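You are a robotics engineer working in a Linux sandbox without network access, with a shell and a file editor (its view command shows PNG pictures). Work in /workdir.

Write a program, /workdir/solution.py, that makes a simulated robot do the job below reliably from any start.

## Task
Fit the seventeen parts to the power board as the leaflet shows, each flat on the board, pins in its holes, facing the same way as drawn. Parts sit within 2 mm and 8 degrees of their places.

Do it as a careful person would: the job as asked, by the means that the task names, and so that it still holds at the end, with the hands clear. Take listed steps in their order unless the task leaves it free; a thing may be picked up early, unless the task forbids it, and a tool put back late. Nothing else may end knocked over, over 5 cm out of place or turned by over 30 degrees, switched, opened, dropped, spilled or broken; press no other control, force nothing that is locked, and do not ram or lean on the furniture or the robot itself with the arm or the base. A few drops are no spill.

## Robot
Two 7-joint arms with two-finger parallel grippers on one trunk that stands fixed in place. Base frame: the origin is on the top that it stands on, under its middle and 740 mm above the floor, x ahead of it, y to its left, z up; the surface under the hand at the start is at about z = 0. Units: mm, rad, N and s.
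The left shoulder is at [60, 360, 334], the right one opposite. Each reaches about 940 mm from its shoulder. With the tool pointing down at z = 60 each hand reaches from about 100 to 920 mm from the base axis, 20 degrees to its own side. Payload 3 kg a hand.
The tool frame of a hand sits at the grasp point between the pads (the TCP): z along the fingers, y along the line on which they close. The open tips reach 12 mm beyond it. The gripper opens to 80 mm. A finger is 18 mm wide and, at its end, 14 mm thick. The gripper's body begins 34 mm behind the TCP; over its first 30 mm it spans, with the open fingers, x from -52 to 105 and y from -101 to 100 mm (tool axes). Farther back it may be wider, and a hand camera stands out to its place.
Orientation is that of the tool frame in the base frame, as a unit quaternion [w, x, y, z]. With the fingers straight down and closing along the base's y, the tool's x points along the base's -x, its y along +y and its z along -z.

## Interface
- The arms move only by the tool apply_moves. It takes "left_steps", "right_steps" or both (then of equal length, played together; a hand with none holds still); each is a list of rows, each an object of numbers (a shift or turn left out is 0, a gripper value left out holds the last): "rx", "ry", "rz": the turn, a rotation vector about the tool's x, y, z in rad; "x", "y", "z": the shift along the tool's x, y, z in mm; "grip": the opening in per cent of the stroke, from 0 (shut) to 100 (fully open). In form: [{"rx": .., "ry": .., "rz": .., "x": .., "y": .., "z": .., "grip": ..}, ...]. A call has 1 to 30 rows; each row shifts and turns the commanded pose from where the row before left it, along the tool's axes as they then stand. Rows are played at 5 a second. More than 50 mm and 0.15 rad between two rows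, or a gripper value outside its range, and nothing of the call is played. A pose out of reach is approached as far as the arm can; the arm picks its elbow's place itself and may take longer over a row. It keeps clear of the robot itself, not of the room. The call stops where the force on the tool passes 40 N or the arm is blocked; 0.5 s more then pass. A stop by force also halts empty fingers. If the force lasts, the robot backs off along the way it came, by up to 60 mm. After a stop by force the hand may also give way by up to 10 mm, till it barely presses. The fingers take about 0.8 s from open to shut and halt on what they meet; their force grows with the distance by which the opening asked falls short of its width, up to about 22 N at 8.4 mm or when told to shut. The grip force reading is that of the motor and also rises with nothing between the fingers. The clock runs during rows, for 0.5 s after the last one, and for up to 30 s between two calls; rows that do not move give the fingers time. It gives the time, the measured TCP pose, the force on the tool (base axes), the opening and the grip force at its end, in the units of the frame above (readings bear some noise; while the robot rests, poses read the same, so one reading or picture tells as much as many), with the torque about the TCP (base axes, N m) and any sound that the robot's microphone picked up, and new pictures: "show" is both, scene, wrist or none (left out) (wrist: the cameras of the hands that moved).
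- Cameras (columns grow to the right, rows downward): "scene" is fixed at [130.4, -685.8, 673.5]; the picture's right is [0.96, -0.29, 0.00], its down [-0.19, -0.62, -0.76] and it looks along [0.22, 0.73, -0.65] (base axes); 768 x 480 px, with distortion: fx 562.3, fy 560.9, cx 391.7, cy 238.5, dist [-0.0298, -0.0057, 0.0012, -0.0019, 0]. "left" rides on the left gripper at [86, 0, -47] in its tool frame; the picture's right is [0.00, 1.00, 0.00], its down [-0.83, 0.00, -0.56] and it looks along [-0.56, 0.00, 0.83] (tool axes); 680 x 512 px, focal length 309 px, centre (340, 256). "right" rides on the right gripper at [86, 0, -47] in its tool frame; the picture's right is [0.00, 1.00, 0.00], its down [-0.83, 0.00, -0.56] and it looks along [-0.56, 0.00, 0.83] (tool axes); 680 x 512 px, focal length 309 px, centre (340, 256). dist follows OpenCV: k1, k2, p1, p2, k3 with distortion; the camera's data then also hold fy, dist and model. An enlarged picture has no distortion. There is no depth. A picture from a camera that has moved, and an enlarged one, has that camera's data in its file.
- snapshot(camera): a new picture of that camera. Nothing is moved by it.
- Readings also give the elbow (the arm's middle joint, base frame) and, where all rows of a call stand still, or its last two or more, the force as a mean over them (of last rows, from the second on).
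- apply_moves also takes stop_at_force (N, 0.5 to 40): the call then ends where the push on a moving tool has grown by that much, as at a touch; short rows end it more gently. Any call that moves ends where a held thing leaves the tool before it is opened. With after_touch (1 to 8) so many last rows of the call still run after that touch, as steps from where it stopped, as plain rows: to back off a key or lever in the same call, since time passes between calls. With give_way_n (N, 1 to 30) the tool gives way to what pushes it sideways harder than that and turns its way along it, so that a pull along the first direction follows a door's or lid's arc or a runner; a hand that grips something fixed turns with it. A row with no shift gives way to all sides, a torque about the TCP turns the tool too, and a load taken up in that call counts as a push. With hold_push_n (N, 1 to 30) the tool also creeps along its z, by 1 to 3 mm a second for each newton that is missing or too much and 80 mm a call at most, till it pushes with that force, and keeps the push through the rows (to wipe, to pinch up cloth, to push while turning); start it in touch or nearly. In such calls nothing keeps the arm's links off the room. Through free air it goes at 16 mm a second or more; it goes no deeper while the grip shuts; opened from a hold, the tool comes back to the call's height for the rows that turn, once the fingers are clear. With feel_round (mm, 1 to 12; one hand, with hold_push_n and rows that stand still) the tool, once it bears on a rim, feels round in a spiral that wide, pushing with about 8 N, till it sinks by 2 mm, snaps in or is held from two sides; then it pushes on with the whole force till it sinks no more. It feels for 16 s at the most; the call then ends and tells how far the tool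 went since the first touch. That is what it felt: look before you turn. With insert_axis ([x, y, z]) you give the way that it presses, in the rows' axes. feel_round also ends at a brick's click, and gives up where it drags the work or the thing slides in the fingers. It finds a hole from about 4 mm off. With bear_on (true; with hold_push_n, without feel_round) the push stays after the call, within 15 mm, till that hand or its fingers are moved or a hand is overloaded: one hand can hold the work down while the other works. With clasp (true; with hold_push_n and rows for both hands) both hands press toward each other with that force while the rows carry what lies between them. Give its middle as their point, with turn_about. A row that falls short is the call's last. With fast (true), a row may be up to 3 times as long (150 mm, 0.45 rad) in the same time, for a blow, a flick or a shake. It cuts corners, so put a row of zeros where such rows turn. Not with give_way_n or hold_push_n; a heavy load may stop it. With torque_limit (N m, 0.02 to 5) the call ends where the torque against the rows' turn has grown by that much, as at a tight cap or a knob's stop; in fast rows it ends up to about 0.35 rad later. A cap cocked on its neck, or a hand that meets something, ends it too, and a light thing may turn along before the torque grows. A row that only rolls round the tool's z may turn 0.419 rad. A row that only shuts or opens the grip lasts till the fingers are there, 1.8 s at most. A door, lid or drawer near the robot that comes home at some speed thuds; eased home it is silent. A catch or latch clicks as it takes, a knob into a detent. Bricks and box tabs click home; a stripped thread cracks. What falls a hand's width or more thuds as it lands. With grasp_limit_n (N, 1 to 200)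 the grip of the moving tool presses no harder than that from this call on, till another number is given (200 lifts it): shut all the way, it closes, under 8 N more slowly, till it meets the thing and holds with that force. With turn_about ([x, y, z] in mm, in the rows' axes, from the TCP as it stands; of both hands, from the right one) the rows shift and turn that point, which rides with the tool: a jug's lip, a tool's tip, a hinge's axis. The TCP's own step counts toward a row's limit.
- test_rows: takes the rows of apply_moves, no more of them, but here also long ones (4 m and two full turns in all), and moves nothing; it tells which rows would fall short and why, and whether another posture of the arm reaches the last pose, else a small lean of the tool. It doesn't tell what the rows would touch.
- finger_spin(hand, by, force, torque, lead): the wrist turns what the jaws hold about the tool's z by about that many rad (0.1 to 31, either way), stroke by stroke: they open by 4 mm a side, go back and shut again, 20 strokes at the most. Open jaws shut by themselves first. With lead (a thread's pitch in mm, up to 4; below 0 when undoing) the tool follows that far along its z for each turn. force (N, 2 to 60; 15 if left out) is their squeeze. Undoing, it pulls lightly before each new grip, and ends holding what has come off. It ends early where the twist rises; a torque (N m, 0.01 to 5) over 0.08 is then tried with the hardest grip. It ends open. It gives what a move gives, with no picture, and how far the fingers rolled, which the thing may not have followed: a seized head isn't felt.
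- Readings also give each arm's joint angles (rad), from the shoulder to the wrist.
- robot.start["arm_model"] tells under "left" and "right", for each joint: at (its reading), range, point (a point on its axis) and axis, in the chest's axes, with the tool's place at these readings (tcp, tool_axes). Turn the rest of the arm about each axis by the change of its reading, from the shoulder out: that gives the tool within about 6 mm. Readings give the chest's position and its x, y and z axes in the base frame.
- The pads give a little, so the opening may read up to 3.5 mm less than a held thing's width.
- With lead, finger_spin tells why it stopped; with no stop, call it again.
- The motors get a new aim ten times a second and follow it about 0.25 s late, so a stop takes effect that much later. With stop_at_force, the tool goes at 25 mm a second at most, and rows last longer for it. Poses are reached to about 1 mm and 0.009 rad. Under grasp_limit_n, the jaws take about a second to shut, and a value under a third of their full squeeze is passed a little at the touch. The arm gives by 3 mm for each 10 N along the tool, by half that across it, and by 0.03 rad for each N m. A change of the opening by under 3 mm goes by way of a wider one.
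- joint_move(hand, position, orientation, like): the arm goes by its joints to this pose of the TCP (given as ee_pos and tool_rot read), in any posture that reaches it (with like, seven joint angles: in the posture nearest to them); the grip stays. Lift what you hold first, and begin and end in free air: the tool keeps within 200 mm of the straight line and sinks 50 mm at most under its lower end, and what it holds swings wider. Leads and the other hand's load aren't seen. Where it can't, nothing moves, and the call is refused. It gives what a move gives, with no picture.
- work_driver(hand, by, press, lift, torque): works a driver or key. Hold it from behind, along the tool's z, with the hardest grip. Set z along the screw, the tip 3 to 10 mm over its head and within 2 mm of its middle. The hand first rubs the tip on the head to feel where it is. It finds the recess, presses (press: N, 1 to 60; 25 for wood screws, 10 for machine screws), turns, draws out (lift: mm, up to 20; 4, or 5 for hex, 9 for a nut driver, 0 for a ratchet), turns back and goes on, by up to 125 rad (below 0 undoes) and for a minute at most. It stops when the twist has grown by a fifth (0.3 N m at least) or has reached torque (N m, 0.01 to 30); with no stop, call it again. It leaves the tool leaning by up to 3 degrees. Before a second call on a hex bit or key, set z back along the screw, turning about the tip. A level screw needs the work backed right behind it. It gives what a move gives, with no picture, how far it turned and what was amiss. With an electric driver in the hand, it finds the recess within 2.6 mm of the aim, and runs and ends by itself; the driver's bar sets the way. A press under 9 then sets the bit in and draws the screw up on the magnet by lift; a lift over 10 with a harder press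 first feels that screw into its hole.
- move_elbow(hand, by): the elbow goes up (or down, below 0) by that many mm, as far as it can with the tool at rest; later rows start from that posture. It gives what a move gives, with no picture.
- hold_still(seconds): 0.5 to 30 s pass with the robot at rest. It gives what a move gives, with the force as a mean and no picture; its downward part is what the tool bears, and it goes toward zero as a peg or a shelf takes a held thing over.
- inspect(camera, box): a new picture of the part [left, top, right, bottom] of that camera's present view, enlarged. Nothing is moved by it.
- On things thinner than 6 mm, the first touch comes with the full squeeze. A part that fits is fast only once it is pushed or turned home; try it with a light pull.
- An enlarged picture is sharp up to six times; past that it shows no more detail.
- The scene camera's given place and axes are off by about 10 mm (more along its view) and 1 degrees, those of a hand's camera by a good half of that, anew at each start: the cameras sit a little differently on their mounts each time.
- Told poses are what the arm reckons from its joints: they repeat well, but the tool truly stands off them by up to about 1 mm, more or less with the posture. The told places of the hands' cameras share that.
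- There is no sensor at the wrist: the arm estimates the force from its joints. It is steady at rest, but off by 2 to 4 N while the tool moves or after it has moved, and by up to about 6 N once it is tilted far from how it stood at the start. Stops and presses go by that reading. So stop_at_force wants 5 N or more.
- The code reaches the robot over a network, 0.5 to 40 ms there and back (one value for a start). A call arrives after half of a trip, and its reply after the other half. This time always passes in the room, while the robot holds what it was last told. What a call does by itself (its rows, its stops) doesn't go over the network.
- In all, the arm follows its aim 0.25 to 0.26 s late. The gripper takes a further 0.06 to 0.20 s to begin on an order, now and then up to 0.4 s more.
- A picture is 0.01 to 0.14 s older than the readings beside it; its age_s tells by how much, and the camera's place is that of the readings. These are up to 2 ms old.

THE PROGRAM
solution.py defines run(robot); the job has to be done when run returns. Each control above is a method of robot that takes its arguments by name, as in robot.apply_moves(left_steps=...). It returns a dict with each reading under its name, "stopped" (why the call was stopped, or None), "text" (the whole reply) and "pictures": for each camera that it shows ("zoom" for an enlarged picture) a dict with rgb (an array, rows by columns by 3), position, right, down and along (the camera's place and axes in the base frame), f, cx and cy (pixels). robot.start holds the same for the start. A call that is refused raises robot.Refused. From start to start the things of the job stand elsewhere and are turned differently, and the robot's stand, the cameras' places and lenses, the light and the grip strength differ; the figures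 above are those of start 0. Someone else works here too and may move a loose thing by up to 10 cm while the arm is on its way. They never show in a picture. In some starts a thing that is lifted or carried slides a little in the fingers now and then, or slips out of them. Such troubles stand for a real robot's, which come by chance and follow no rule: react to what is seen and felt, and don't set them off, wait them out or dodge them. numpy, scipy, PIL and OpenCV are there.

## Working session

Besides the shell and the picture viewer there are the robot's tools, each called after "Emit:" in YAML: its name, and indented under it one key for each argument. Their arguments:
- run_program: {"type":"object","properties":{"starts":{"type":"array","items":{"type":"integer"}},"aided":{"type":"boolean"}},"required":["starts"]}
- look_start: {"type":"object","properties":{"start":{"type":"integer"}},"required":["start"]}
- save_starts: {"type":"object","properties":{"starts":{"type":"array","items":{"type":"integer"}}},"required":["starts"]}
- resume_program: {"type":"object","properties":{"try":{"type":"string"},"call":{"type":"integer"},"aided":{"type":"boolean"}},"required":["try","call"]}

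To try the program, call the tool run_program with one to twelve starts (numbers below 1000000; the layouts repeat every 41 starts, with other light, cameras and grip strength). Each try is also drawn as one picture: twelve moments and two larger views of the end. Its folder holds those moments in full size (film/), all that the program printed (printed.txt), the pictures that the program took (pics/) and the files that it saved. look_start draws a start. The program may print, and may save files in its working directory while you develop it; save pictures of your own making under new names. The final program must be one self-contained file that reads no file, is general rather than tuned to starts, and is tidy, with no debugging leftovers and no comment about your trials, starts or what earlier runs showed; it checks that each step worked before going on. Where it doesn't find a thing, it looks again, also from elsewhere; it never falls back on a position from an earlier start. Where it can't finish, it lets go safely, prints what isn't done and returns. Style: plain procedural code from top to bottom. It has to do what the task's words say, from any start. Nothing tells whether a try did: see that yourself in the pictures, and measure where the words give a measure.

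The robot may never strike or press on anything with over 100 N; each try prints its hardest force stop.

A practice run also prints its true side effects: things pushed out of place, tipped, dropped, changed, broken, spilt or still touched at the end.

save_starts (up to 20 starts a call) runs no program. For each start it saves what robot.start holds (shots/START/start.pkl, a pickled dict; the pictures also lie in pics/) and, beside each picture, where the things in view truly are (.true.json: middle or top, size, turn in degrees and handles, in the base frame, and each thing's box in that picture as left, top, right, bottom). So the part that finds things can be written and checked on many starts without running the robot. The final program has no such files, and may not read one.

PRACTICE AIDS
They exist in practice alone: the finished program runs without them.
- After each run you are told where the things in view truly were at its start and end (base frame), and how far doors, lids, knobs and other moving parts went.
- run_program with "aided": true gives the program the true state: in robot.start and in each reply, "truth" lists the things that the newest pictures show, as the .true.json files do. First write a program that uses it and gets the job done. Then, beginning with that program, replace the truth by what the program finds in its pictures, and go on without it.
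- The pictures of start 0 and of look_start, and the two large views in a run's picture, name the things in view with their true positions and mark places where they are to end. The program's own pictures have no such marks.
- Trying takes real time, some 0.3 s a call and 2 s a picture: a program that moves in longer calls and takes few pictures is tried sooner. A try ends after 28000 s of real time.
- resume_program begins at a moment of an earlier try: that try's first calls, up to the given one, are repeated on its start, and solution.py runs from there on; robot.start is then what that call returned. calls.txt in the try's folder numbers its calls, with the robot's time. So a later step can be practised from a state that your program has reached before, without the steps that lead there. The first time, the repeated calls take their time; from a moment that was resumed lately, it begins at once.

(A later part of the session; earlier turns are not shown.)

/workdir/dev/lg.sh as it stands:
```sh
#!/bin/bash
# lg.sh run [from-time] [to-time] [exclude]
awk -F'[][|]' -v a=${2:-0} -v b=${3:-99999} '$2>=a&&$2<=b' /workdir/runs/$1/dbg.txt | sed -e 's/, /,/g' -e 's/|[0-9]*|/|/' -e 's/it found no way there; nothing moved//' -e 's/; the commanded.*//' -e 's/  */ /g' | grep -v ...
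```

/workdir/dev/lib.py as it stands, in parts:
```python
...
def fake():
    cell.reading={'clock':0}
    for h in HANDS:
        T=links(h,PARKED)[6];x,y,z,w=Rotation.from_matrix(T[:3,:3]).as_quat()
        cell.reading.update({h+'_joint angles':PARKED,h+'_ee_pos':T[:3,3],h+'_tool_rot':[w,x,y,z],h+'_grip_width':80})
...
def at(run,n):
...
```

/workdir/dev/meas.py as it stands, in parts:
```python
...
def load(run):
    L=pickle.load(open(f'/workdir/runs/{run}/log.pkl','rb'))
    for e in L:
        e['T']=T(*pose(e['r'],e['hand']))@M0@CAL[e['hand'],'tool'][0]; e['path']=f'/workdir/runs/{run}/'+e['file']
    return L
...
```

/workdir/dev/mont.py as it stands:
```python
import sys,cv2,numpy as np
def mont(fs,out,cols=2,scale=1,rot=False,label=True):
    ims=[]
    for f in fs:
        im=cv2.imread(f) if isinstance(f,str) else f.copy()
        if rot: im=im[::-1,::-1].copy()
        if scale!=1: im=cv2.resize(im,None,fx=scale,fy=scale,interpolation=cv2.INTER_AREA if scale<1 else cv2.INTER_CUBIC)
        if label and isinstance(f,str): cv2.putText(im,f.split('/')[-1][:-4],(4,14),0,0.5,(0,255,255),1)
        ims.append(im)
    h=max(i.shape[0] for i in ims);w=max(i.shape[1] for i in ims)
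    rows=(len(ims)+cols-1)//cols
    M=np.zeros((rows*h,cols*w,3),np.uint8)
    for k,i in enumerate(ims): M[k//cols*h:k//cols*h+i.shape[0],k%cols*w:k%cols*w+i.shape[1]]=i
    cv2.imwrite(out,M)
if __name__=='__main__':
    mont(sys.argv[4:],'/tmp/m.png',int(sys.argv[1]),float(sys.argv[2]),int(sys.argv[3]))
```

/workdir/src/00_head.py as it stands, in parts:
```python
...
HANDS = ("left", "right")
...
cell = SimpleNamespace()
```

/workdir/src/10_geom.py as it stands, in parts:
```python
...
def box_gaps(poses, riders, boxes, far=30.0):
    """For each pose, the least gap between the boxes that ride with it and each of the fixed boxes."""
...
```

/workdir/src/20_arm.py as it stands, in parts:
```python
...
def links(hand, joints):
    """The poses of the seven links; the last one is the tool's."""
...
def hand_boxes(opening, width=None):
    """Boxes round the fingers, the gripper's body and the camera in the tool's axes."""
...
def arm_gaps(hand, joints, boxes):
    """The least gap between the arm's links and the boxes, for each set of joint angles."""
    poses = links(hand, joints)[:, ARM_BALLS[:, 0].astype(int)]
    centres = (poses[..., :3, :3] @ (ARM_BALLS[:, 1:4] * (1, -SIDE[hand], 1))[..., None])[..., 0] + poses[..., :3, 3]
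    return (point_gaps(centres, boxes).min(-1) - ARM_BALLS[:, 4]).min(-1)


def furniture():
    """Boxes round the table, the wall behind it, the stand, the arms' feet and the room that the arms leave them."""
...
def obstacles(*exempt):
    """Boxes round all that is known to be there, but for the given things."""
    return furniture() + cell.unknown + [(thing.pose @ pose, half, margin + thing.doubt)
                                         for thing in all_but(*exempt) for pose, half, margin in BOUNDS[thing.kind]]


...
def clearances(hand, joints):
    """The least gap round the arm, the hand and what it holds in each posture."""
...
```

```bash
cd /workdir; dev/lg.sh 022_start0 470 490 'measure|fit_h' 230; dev/lg.sh 022_start1 780 790 'measure|fit_h' 230; dev/lg.sh 022_start1 1338 1365 'measure|fit_h' 200; grep -B4 -A1 "limit at 40" runs/022_start3/dbg.txt | cut -c1-200; cat > /tmp/a.py <<'E'
exec(open('/workdir/dev/lib.py').read())
for run,n,h,a,b in (('022_start0',115,'left',[-0.42,-0.78,2.22,2.95,0.87,-0.13,1.04],[-0.71,-0.35,1.07,2.65,0.46,1.02,-0.02]),('022_start4',233,'right',[0.65,1.09,0.6,1.3,0.01,1.66,0.68],[-0.11,0.05,1.32,2.83,-0.29,0.69,-3.24]),('022_start4',291,'right',[0.43,-0.04,0.99,2.96,-0.11,0.8,-3.21],[0.47,0.73,0.71,1.98,0.0,0.55,-1.55])):
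    p=at(run,n);fake();cell.reading[h+'_joint angles']=a;cell.reading[h+'_grip_width']=p.opening
    cell.load={k:None for k in HANDS}
    if p.e['load']: cell.load[h]=SimpleNamespace(kind=p.e['load'][0],in_hand=p.e['load'][1])
    B=obstacles()
    for j in (a,b):
        g=box_gaps(links(h,[j])[:,6],hand_boxes(p.opening),B)[0];ag=[arm_gaps(h,[j],[x])[0] for x in B]
        print(run,clearances(h,[j]),'hand',g.argmin(),g.min().round(1),'arm',np.argmin(ag),min(ag).round(1))
for i,x in enumerate(furniture()): print(i,x[0][:3,3],x[1],x[2])
E
python3 /tmp/a.py
```

```text
[472|103] examine True l termin[233,240,7]t89y-13 q0.69 l61 moved [1.0,2.0] ERR[-0.1,1.5,-0.1]t-1y-0
[486|104] pick_up True #369 lay2 c18.4 w23/23 t-16,-0>-15 q[0.67] w22.3
[486|105] plan_end lay2 c14.2 w23/23 t-15,-1>-15
[486|105] low_way NONE
[486|105] REFUSED 381 joint_move left [0.48,0.38,0.63,2.76,2.16,-0.48,0.27] [1.65,0.06,-0.56,2.21,-0.28,0.77,1.25] [339.0,-125.0,272.0]
[486|105] REFUSED 382 joint_move left [0.48,0.38,0.63,2.76,2.16,-0.48,0.27] [1.06,0.22,0.04,2.49,0.94,0.14,0.76] [330.0,-74.0,129.0]
[486|105] STOPPED 383 joint_move stopped (left hand): the force on the tool passed its limit at 40 N (the readings are from after the stop)
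[487|105] set_down False termin[233,240,7]t89y-13
[488|106] plan_end lay2 c14.2 w22/22 t-17,-0>-17
[489|106] REFUSED 387 joint_move left [0.4,0.31,0.68,2.67,2.13,-0.45,0.1] [0.7,0.14,0.43,2.82,1.42,-0.12,0.78] [289.0,104.0,80.0]
[781|166] REFUSED 625 joint_move left [-2.22,-0.84,-0.23,1.85,1.99,2.74,-1.78] [-1.32,-0.51,-0.21,2.04,2.19,1.93,-1.38] [207.0,656.0,893.0]
[787|166] STOPPED 629 joint_move stopped (left hand): the force on the tool passed its limit at 40 N (the readings are from after the stop)
[790|166] pick_up False #620 lay2 c20.0 w29/29 t-27,0>-26 q[] w36.9
[790|166] -- move 629 relay[187,227,8]t90y-92
[1339|276] press_home [0. 0. 0.] F[0.7,0.9,1.1] w21.3
[1341|277] is_seated True [0.76,0.29] ERR[0.4,0.0,-1.3]t0y1
[1341|277] fill ==== True ('can capacitor',97,9)
[1341|277] -- move 1046 can ca[380,-99,11]t90y102
[1348|279] STOPPED 1052 joint_move stopped (left hand): the force on the tool passed its limit at 40 N (the readings are from after the stop)
[1350|279] STOPPED 1053 joint_move stopped (left hand): the force on the tool passed its limit at 40 N (the readings are from after the stop)
[1359|282] examine True l can ca[372,-112,11]t90y94 q0.77 l9 moved [16.0,54.0] ERR[-0.7,0.4,-0.2]t0y-0
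022_start0 [23.14] hand 38 23.1 arm 9 33.0
022_start0 [30.] hand 0 30.0 arm 9 55.0
022_start4 [19.95] hand 28 19.9 arm 28 54.8
022_start4 [17.17] hand 3 17.2 arm 4 32.9
022_start4 [14.62] hand 37 20.1 arm 4 23.2
022_start4 [30.] hand 0 30.0 arm 14 58.3
0 [400.   0. -50.] [ 800. 1500.   50.] 0.0
1 [ 908.72    0.   1000.  ] [ 291.28 1500.   1000.  ] 0.0
2 [ 0.  0. 14.] [30. 30. 14.] 22.0
3 [-18.5   0.   99. ] [91.5 27.   9. ] 3.0
4 [  0.   0. 750.] [ 15.  15. 750.] 12.0
5 [ 20. 360.  20.] [40.  4. 20.] 74.0
6 [-25.  360.   12.5] [65.  95.  12.5] 0.0
7 [ 60. 360. 167.] [  0.   0. 167.] 66.0
8 [ 60. 360. 167.] [  0.   0. 167.] 100.0
9 [ 60. 360. 325.] [ 0.  0. 25.] 133.0
10 [  20. -360.   20.] [40.  4. 20.] 74.0
11 [ -25.  -360.    12.5] [65.  95.  12.5] 0.0
12 [  60. -360.  167.] [  0.   0. 167.] 66.0
13 [  60. -360.  167.] [  0.   0. 167.] 100.0
14 [  60. -360.  325.] [ 0.  0. 25.] 133.0
```

```bash
cd /workdir; wc -l src/*; cat src/00_head* src/10_geom* src/20_arm*
```

```text
    59 src/00_head.py
    92 src/10_geom.py
   329 src/20_arm.py
   165 src/30_models.py
   345 src/40_vision.py
   222 src/50_look.py
   143 src/55_find.py
   347 src/60_plan.py
   268 src/70_handle.py
    62 src/80_run.py
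  2032 total
"""Fits the seventeen parts to the power board in the leaflet's order.

The hand cameras find the board, the foam pads, the leaflet and the parts by matching small solid models to the
pictures. A part that does not stand on its pins is first stood up on a foam pad. It is then lined up over its holes
by sight, pressed home and checked. Lengths are in mm, angles in rad, and a pose is a 4 x 4 matrix in the base frame.
"""
import functools
import itertools
from types import SimpleNamespace

import cv2
import numpy as np
from scipy.optimize import least_squares
from scipy.sparse.csgraph import dijkstra
from scipy.spatial import ConvexHull
from scipy.spatial.transform import Rotation

DEGREE = np.pi / 180
HANDS = ("left", "right")
SIDE = {"left": 1, "right": -1}

# The leaflet's steps: the kind of part and its place on the board. A fitted part's axes are those of the board.
STEPS = [
    [("buzzer", 58, 0), ("white socket", 95, -29), ("red socket", 95, -58)],
    [("terminal block", -92, -52), ("terminal block", -16, -52), ("terminal block", -54, -52)],
    [("relay", -92, -3), ("relay", -54, -3), ("relay", -16, -3)],
    [("choke", 22, -3), ("film capacitor", 22, -48), ("film capacitor", 54, -48)],
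    [("transformer", 22, 46), ("can capacitor", 97, 9), ("can capacitor", 75, 49)],
    [("heat sink", -88, 48), ("heat sink", -34, 48)],
]
PLACES = [place for step in STEPS for place in step]
# The places for which each of the two foam pads has holes.
KITS = [
    [("heat sink", -47.1, 52.4), ("heat sink", 4.9, 52.4), ("transformer", 54.8, 50.4), ("relay", -51.2, 0.4),
     ("relay", -9.2, 0.4), ("relay", 32.8, 0.4), *[("terminal block", x, -51.6) for x in (-49.3, -4.3, 40.7)]],
    [("can capacitor", -48.4, 50.4), ("can capacitor", 1.6, 50.4), ("choke", 49.6, 50.4), ("buzzer", 39.6, 0.4),
     ("film capacitor", -50.4, 0.4), ("film capacitor", -10.4, 0.4), ("white socket", -40.3, -51.6),
     ("red socket", 14.7, -51.6)],
]
PINS = {
    "buzzer": [(-5, 0), (5, 0)],
    "white socket": [(-8, 0), (8, 0)],
    "red socket": [(-4, 0), (4, 0)],
    "terminal block": [(-7.5, 0), (7.5, 0)],
    "relay": [(0, -11), (-3.75, 11), (3.75, 11)],
    "choke": [(-7.5, -5), (7.5, -5), (-7.5, 5), (7.5, 5)],
    "film capacitor": [(0, -11), (0, 11)],
    "transformer": [(-12, -9), (12, -9), (-6, 9), (6, 9)],
    "can capacitor": [(0, -5), (0, 5)],
    "heat sink": [(-12.5, 0), (12.5, 0)],
}
PIN_LENGTH = 4.5
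BOARD_TOP = 24.0
FOAM_TOP = 18.0

# What the program knows at present: filled in by run().
cell = SimpleNamespace()


# ---------------------------------------------------------------- geometry

def frame(place=(0, 0, 0), turn=(0, 0, 0)):
    """Poses from places and rotation vectors."""
    place, turn = np.broadcast_arrays(np.asarray(place, float), np.asarray(turn, float))
    poses = np.zeros(place.shape[:-1] + (4, 4))
    poses[..., :3, :3] = Rotation.from_rotvec(turn.reshape(-1, 3).copy()).as_matrix().reshape(place.shape + (3,))
    poses[..., :3, 3] = place
    poses[..., 3, 3] = 1
    return poses


def spin(axis, angles):
    """Turns about the x (0), y (1) or z (2) axis."""
    return frame(turn=np.multiply.outer(angles, np.eye(3)[axis]))


def inverse(poses):
    return np.linalg.inv(poses)


def apply(poses, points):
    """The points, given in the axes of each pose, in the outer axes."""
    points = np.asarray(points)
    if points.ndim == 1:
        return poses[..., :3, :3] @ points + poses[..., :3, 3]
    return points @ poses[..., :3, :3].swapaxes(-1, -2) + poses[..., None, :3, 3]


def length(vectors):
    return np.linalg.norm(vectors, axis=-1)


def unit(vectors):
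    return vectors / np.maximum(length(vectors), 1e-9)[..., None]


def turn_of(pose):
    return Rotation.from_matrix(pose[..., :3, :3]).as_rotvec()


def apart(first, second):
    """The distance and the angle between poses."""
    trace = (first[..., :3, :3] * second[..., :3, :3]).sum((-1, -2))
    return length(first[..., :3, 3] - second[..., :3, 3]), np.arccos(np.clip((trace - 1) / 2, -1, 1))


def grid(*values):
    """Every combination of the given values, one in a row."""
    return np.array(list(itertools.product(*values)), float)


def box(xs, ys, zs, pose=np.eye(4), margin=0.0):
    """A box that spans the given ranges in the axes of the pose and is rounded outward by the margin."""
    spans = np.array([xs, ys, zs], float)
    return pose @ frame(spans.mean(1)), np.abs(spans[:, 1] - spans[:, 0]) / 2, margin


def stacked(boxes):
    return [np.array(column) for column in zip(*boxes)]


def point_gaps(points, boxes):
    """The distance from each point to each box."""
    poses, halves, margins = stacked(boxes)
    into = inverse(poses)
    beyond = [np.maximum(np.abs(points @ into[:, axis, :3].T + into[:, axis, 3]) - halves[:, axis], 0) for axis in range(3)]
    return np.sqrt(sum(np.square(beyond))) - margins


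def box_gaps(poses, riders, boxes, far=30.0):
    """For each pose, the least gap between the boxes that ride with it and each of the fixed boxes."""
    own, own_halves, own_margins = stacked(riders)
    fixed, halves, margins = stacked(boxes)
    moved = poses[:, None] @ own
    rough = point_gaps(moved[..., :3, 3].reshape(-1, 3), boxes).reshape(len(poses), len(riders), len(boxes))
    at, rider, other = np.nonzero(rough - (length(own_halves) + own_margins)[:, None] < far)
    relative = inverse(fixed)[other] @ moved[at, rider]
    spans = halves[other] + np.einsum("nij,nj->ni", np.abs(relative[:, :3, :3]), own_halves[rider])
    near = (np.abs(relative[:, :3, 3]) - spans).max(1) - margins[other] - own_margins[rider] < far
    at, rider, other, relative = at[near], rider[near], other[near], relative[near]
    turned = relative[:, :3, :3].swapaxes(1, 2)
    plain = np.broadcast_to(np.eye(3), turned.shape)
    crossed = unit(np.cross(plain[:, :, None], turned[:, None]).reshape(-1, 9, 3) + 1e-7)
    axes = np.concatenate([plain, turned, crossed], 1)
    spans = np.abs(axes) @ halves[other, :, None] + np.abs(axes @ relative[:, :3, :3]) @ own_halves[rider, :, None]
    parted = (np.abs(axes @ relative[:, :3, 3:]) - spans).max((1, 2), initial=-np.inf)
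    gaps = np.full((len(poses), len(boxes)), far)
    np.minimum.at(gaps, (at, other), parted - margins[other] - own_margins[rider])
    return gaps


# ---------------------------------------------------------------- the arms

# For each joint, its place in the axes of the link before it and the axis that it turns about.
CHAIN = [((0, 0, 0), 2), ((0, 0, 0), 1), ((0, 0, 316), 2), ((82.5, 0, 0), 1), ((-82.5, 0, 384), 2), ((0, 0, 0), 1),
         ((-88, 0, 207.1), 2)]
JOINT_LOW = np.array([-2.862, -1.728, -2.862, 0.105, -2.862, -0.576, -3.648])
JOINT_HIGH = np.array([2.862, 1.728, 2.862, 3.037, 2.862, 3.124, 2.077])
PARKED = np.array([-0.7, -0.6, 0.0, 2.1, 0.0, 1.64, -0.7])
SWIVELS = np.radians(np.arange(-180, 180, 3))
# Balls round the right arm, whose mirror image the left one is: the link, the place in its axes and the radius.
ARM_BALLS = np.array([(2, 0, 0, -45, 68), (3, 0, 55, 0, 62), (3, 0, -55, 0, 62), (3, -60, 0, 60, 75),
                      (4, 0, 0, -260, 62), (4, 0, 0, -190, 65), (4, 0, 60, -120, 50), (4, 0, 85, -55, 45),
                      (4, 0, 75, 0, 58), (4, 0, 0, 0, 58), (5, -88, 0, -25, 56), (5, -88, 0, 35, 50)], float)
FINGERS_DOWN = np.diag([-1.0, 1.0, -1.0, 1.0])
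CAMERA_MOUNT = frame((86, 0, -48), Rotation.from_euler("xyz", (-34.2, 0, 90), degrees=True).as_rotvec())
FULL_OPENING = 80.0
PAD_HALF_WIDTH, PAD_BACK, PAD_TIP = 9.0, -7.0, 12.0


def joint_senses(hand):
    return np.array([-SIDE[hand] if axis == 2 else 1 for _, axis in CHAIN])


def links(hand, joints):
    """The poses of the seven links; the last one is the tool's."""
    angles = np.asarray(joints, float) * joint_senses(hand)
    pose, poses = frame((60, 360 * SIDE[hand], 334)), []
    for index, (place, axis) in enumerate(CHAIN):
        one, two = (axis + 1) % 3, (axis + 2) % 3
        step = np.zeros(angles.shape[:-1] + (4, 4))
        step[..., one, one] = step[..., two, two] = np.cos(angles[..., index])
        step[..., two, one] = np.sin(angles[..., index])
        step[..., one, two] = -step[..., two, one]
        step[..., axis, axis] = step[..., 3, 3] = 1
        step[..., :3, 3] = place
        pose = pose @ step
        poses.append(pose)
    return np.stack(poses, -3)


def joint_room(joints):
    return np.minimum(joints - JOINT_LOW, JOINT_HIGH - joints)


def in_range(joints):
    middle = (JOINT_LOW + JOINT_HIGH) / 2
    return (joints - middle + np.pi) % (2 * np.pi) - np.pi + middle


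def solve_near(hand, goals, joints):
    """Joint angles for the tool poses, near the given ones, and which of them are good."""
    for _ in range(7):
        poses = links(hand, joints)
        tip = poses[:, 6]
        axes = np.stack([poses[:, i, :3, axis] for i, (_, axis) in enumerate(CHAIN)], 1) * joint_senses(hand)[:, None]
        rates = np.concatenate([np.cross(axes, tip[:, None, :3, 3] - poses[:, :, :3, 3]) / 300, axes], 2)
        error = np.hstack([(goals - tip)[:, :3, 3] / 300, turn_of(goals[:, :3, :3] @ tip[:, :3, :3].swapaxes(1, 2))])
        change = (rates @ np.linalg.solve(rates.swapaxes(1, 2) @ rates + 0.002 * np.eye(6), error[..., None]))[..., 0]
        joints = joints + change / np.maximum(np.abs(change).max(1, keepdims=True) / 0.5, 1)
    return joints, (length(error) < 0.01) & (joint_room(joints).min(1) > 0.05)


def solve_all(hand, goals):
    """For each tool pose, the joint angles with the wrist in steps all round the tool's axis; NaN where there are none."""
    x, y, z = apply(inverse(goals), (60, 360 * SIDE[hand], 334)).T[..., None]
    roll = SWIVELS - np.arctan2(y, x)
    # The shoulder's place from the wrist: in the axes of the link after the wrist, then in those of the forearm.
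    x, y, z = np.hypot(x, y) * np.cos(SWIVELS) - 88, np.hypot(x, y) * np.sin(SWIVELS), z + 207.1
    upper, fore = complex(316, 82.5), complex(384, 82.5)
    with np.errstate(invalid="ignore"):
        bend = np.arccos((x ** 2 + y ** 2 + z ** 2 - abs(upper) ** 2 - abs(fore) ** 2) / abs(2 * upper * fore))
        bend += np.angle(upper * fore)
        back = -upper * np.exp(-1j * bend) - fore.conjugate()
        twist = np.arcsin(-y / back.imag)
    twist = np.stack([twist, np.pi - twist])
    pitch = np.arctan2(back.imag * np.cos(twist), back.real) - np.arctan2(x, z)
    joints = in_range(np.stack(np.broadcast_arrays(0, 0, 0, bend, twist, pitch, roll), -1) * joint_senses(hand))
    branch, goal, swivel = np.nonzero(joint_room(joints).min(-1) > 0)
    turns = goals[goal, :3, :3] @ links(hand, joints[branch, goal, swivel])[:, 6, :3, :3].swapaxes(1, 2)
    found = np.full((len(goals), 2, 2, len(SWIVELS), 7), np.nan)
    for index, sign in enumerate((1, -1)):
        shoulder = np.c_[np.arctan2(sign * turns[:, 1, 2], sign * turns[:, 0, 2]),
                         sign * np.arccos(np.clip(turns[:, 2, 2], -1, 1)),
                         np.arctan2(sign * turns[:, 2, 1], -sign * turns[:, 2, 0])] * joint_senses(hand)[:3]
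        found[goal, index, branch, swivel] = np.c_[shoulder, joints[branch, goal, swivel, 3:]]
    return found.reshape(len(goals), -1, 7)


def finger_boxes(opening, width=None):
    """Boxes round both fingers in the tool's axes, over their way from the opening to the width."""
    outer, inner = opening / 2, (opening if width is None else width) / 2
    boxes = []
    for side in spin(2, [0, np.pi]):
        slant = side @ frame((0, outer + 12.8, -14.7), (36 * DEGREE, 0, 0))
        boxes += [box((-PAD_HALF_WIDTH, PAD_HALF_WIDTH), (inner, outer + 14.3), (PAD_BACK, PAD_TIP), side),
                  box((-10, 10), (-6, 6), (-12, 8), slant, 0.5),
                  box((-11, 11), (outer + 10.5, outer + 25.5), (-35, -22), side, 1.0)]
    return boxes


def hand_boxes(opening, width=None):
    """Boxes round the fingers, the gripper's body and the camera in the tool's axes."""
    stalk = frame((91.5, 0, -66.5), (0, -34 * DEGREE, 0))
    return finger_boxes(opening, width) + [
        box((-18, 18), (-103, 103), (-62, -35.5), margin=4.0), box((-30, 30), (-103, 103), (-105, -55), margin=5.0),
        box((-52, -30), (-16, 16), (-82, -44.5), margin=2.5), box((-75, 12), (-12.5, 12.5), (-12, 12), stalk, 2.5),
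        box((-25, 25), (-75, 75), (-140, -120), margin=25.0)]


def arm_gaps(hand, joints, boxes):
    """The least gap between the arm's links and the boxes, for each set of joint angles."""
    poses = links(hand, joints)[:, ARM_BALLS[:, 0].astype(int)]
    centres = (poses[..., :3, :3] @ (ARM_BALLS[:, 1:4] * (1, -SIDE[hand], 1))[..., None])[..., 0] + poses[..., :3, 3]
    return (point_gaps(centres, boxes).min(-1) - ARM_BALLS[:, 4]).min(-1)


def furniture():
    """Boxes round the table, the wall behind it, the stand, the arms' feet and the room that the arms leave them."""
    boxes = [box((-400, 1200), (-1500, 1500), (-100, 0)), box((cell.wall, 1200), (-1500, 1500), (0, 2000)),
             box((-30, 30), (-30, 30), (0, 28), margin=22.0), box((-110, 73), (-27, 27), (90, 108), margin=3.0),
             box((-15, 15), (-15, 15), (0, 1500), margin=12.0)]
    for hand in HANDS:
        foot = frame((60, 360 * SIDE[hand], 0))
        boxes += [box((-80, 0), (-4, 4), (0, 40), foot, 74.0), box((-150, -20), (-95, 95), (0, 25), foot),
                  box((0, 0), (0, 0), (0, 334), foot, 66.0), box((0, 0), (0, 0), (0, 334), foot, 100.0),
                  box((0, 0), (0, 0), (300, 350), foot, 133.0)]
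    return boxes


def all_but(*exempt):
    return [thing for thing in cell.fixtures + cell.parts if not any(thing is other for other in exempt)]


def obstacles(*exempt):
    """Boxes round all that is known to be there, but for the given things."""
    return furniture() + cell.unknown + [(thing.pose @ pose, half, margin + thing.doubt)
                                         for thing in all_but(*exempt) for pose, half, margin in BOUNDS[thing.kind]]


def postures(hand, goals, boxes, before=None):
    """For each tool pose, the best joint angles that keep the arm clear, and their cost; infinite where none do."""
    before = joints_of(hand) if before is None else before
    found = solve_all(hand, goals)
    unchecked = np.isfinite(found[..., 0])
    joints, costs = found[unchecked], np.full(unchecked.shape, np.inf)
    strain = np.where(joint_room(joints) > 0.07, 25 * np.maximum(0.35 - joint_room(joints), 0) ** 2, np.inf).sum(1)
    costs[unchecked] = (strain + 0.5 * np.abs(joints - before).max(1) + 0.6 * np.abs(joints[:, 4])
                        + 8 * np.maximum(1.0 - joints[:, 3], 0) + np.maximum(np.abs(joints[:, :5:2]) - 1.5, 0) @ (3, 3, 8))
    for ranked in np.argsort(costs, 1).T:
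        best = np.where(unchecked, np.inf, costs).min(1)
        open_goals = np.nonzero(costs[np.arange(len(goals)), ranked] < best)[0]
        if not len(open_goals):
            break
        at = open_goals, ranked[open_goals]
        gaps = arm_gaps(hand, found[at], boxes)
        costs[at] += np.where((gaps > 15) & (found[at][:, 3] > 0.65), 0.1 * np.maximum(32 - gaps, 0), np.inf)
        unchecked[at] = False
    joints, costs = found[np.arange(len(goals)), costs.argmin(1)], costs.min(1)
    for distance, angle in (apart(goals, pose) for pose in cell.barred[hand]):
        costs += 12 * np.exp(-(distance / 60) ** 2 - (angle / 0.6) ** 2)
    other_foot = length(apply(goals, (0, 0, -60))[:, :2] - (60, -360 * SIDE[hand]))
    return joints, costs + np.maximum(270 - other_foot, 0) / 8


# ---------------------------------------------------------------- moving

def tool(hand):
    """The tool's pose as it was last read."""
    w, x, y, z = cell.reading[hand + "_tool_rot"]
    return frame(cell.reading[hand + "_ee_pos"], Rotation.from_quat((x, y, z, w)).as_rotvec())


def joints_of(hand):
    return np.array(cell.reading[hand + "_joint angles"], float)


def width_of(hand):
    return cell.reading[hand + "_grip_width"]


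def settle(hand, goal):
    """Notes what the arm is now aiming at, and tells whether it got to the goal."""
    distance, angle = apart(tool(hand), goal)
    arrived = not cell.reading["stopped"] and distance < 4 and angle < 0.04
    cell.aim[hand] = goal if arrived else tool(hand)
    return arrived


def rows_between(start, goal, step):
    turn, shift = turn_of(inverse(start) @ goal), goal[:3, 3] - start[:3, 3]
    count = int(min(np.ceil(max(length(shift) / step, length(turn) / 0.12, 1)), 30))
    rows = []
    for index in range(count):
        axes = (start @ frame(turn=turn * index / count))[:3, :3]
        rows.append(dict(zip(("x", "y", "z", "rx", "ry", "rz"), (np.r_[shift @ axes, turn] / count).tolist())))
    return rows


def slide(hand, goal, step=35.0, **options):
    """Moves the tool in a straight line, and tells whether it got there."""
    cell.reading = cell.robot.apply_moves(**{hand + "_steps": rows_between(cell.aim[hand], goal, step)}, **options)
    return settle(hand, goal)


def set_grip(hand, opening):
    row = {"grip": float(np.clip(100 * opening / FULL_OPENING, 0, 100))}
    cell.reading = cell.robot.apply_moves(**{hand + "_steps": [row]})
    settle(hand, cell.aim[hand])


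def clearances(hand, joints):
    """The least gap round the arm, the hand and what it holds in each posture."""
    load = cell.load[hand]
    boxes, riders = obstacles(load), hand_boxes(width_of(hand))
    if load is not None:
        riders += [(load.in_hand @ pose, half, 4.0) for pose, half, _ in BOUNDS[load.kind]]
    return np.minimum(box_gaps(links(hand, joints)[:, 6], riders, boxes).min(1), arm_gaps(hand, joints, boxes) + 3)


def is_clear(hand, start, end):
    """Whether the straight way between two postures keeps off everything, or draws away from it at its ends."""
    swing = np.abs(end - start).max()
    share = np.linspace(0, 1, int(swing / 0.07) + 6)
    gaps = clearances(hand, start + share[:, None] * (end - start))
    needed = np.minimum(gaps[0] + 15 * swing * share, gaps[-1] + 15 * swing * (1 - share)) - 2
    return np.all(gaps > np.minimum(needed, 16))


def low_way(hand, end):
    """Postures a short way apart, in which the tool keeps near the straight line and no higher than it needs to."""
    start = joints_of(hand)
    first, last = links(hand, [start, end])[:, 6, :3, 3]
    share = np.linspace(0, 1, int(max(length(last - first) / 75, np.abs(end - start).max() / 0.6)) + 2)[:, None]
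    joints, line = start + share * (end - start), first + share * (last - first)
    least = min(*clearances(hand, [start, end]), 18) - 2
    for rise, bulge in itertools.product((0, 25, 50, 90, 150), (0, 0.5, 1)):
        goals = links(hand, joints)[:, 6]
        goals[:, :3, 3] = line + (goals[:, :3, 3] - line) * (bulge, bulge, 0) + (0, 0, rise)
        way, good = solve_near(hand, goals, joints)
        way = [start, *way, end] if rise else list(way)
        if good.all() and clearances(hand, way).min() > least and all(is_clear(hand, *leg) for leg in zip(way, way[1:])):
            return way[1:]
    return None


def shortest_way(hand, nodes):
    """The quickest clear way from the first of the postures to the second, by way of any others."""
    times, clear = np.abs(nodes[:, None] - nodes).max(2) + 0.5, set()
    for _ in range(400):
        totals, previous = dijkstra(times, indices=1, return_predecessors=True)
        if totals[0] == np.inf:
            break
        route = [0]
        while route[-1] != 1:
            leg = route[-1], previous[route[-1]]
            if leg not in clear and not is_clear(hand, *nodes[list(leg)]):
                times[leg] = times[leg[::-1]] = 0
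                break
            clear.add(leg)
            route.append(leg[1])
        else:
            return list(nodes[route[1:]])
    return None


def find_way(hand, end):
    """Postures to pass, so that the hand and what it holds get to the end without touching anything."""
    ends = np.array([joints_of(hand), end])
    poses = links(hand, ends)[:, 6]
    outward = unit((poses[:, :3, 3] - (60, 360 * SIDE[hand], 0)) * (1, 1, 0))
    lifts = [frame(outward * out + (0, 0, up)) @ poses for out, up in ((0, 70), (0, 200), (60, 50), (160, 200))]
    lifted, good = solve_near(hand, np.concatenate(lifts), np.tile(ends, (len(lifts), 1)))
    headings = [*np.clip(ends[:, 0] + 0.6 * ends[:, 2], -1.2, 0.9), 0.0]
    stops = np.array([*lifted[good], *[(heading, -0.45, 0, 2.15, 0, 1.45, roll) for heading in headings for roll in ends[:, 6]]])
    for scatter in ([0], [0, 0.15, 0.3, 0.5]):
        tried = np.concatenate([stops + cell.random.normal(size=stops.shape) * spread for spread in scatter])
        way = shortest_way(hand, np.r_[ends, tried[(clearances(hand, tried) > 14) & (joint_room(tried).min(1) > 0.05)]])
        if way:
            return way
    return None


def swing_to(hand, end):
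    """Goes straight to a posture by the joints, in stages where the tool would stray far from a straight line."""
    share = np.linspace(0, 1, 9)[:, None]
    joints = joints_of(hand) + share * (end - joints_of(hand))
    poses = links(hand, joints)[:, 6]
    path = poses[:, :3, 3]
    strays = length(path - path[0] - share * (path[-1] - path[0])).max() > 160
    if not strays and path[:, 2].min() > min(path[0, 2], path[-1, 2]) - 35:
        x, y, z, w = Rotation.from_matrix(poses[-1, :3, :3]).as_quat().tolist()
        try:
            cell.reading = cell.robot.joint_move(hand=hand, position=path[-1].tolist(), orientation=[w, x, y, z],
                                                 like=end.tolist())
            return settle(hand, poses[-1])
        except cell.robot.Refused:
            if np.abs(end - joints[0]).max() < 0.7:
                return False
    return swing_to(hand, joints[4]) and swing_to(hand, end)


def travel(hand, end):
    """Takes the arm to a posture through free air, low and slowly if it holds a part; tells whether it got there."""
    way = cell.load[hand] and low_way(hand, end) or find_way(hand, end)
    if way and all(swing_to(hand, posture) for posture in way):
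        return True
    if not cell.reading["stopped"]:
        cell.barred[hand].append(links(hand, end)[6])
    return False


def park(hand):
    return apart(tool(hand), links(hand, PARKED)[6])[0] < 10 or travel(hand, PARKED)


def go(hand, end):
    """Takes the other arm out of the way and this one to a posture."""
    return park(HANDS[1 - HANDS.index(hand)]) and travel(hand, end)


def draw_back(hand):
    """Lifts the hand over all that stands on the table and brings it in toward its shoulder."""
    goal = cell.aim[hand].copy()
    goal[2, 3] = max(goal[2, 3], 430)
    slide(hand, goal)
    outward = np.r_[goal[:2, 3] - (60, 360 * SIDE[hand]), 0]
    slide(hand, frame(unit(outward) * 400 - outward) @ goal)
```

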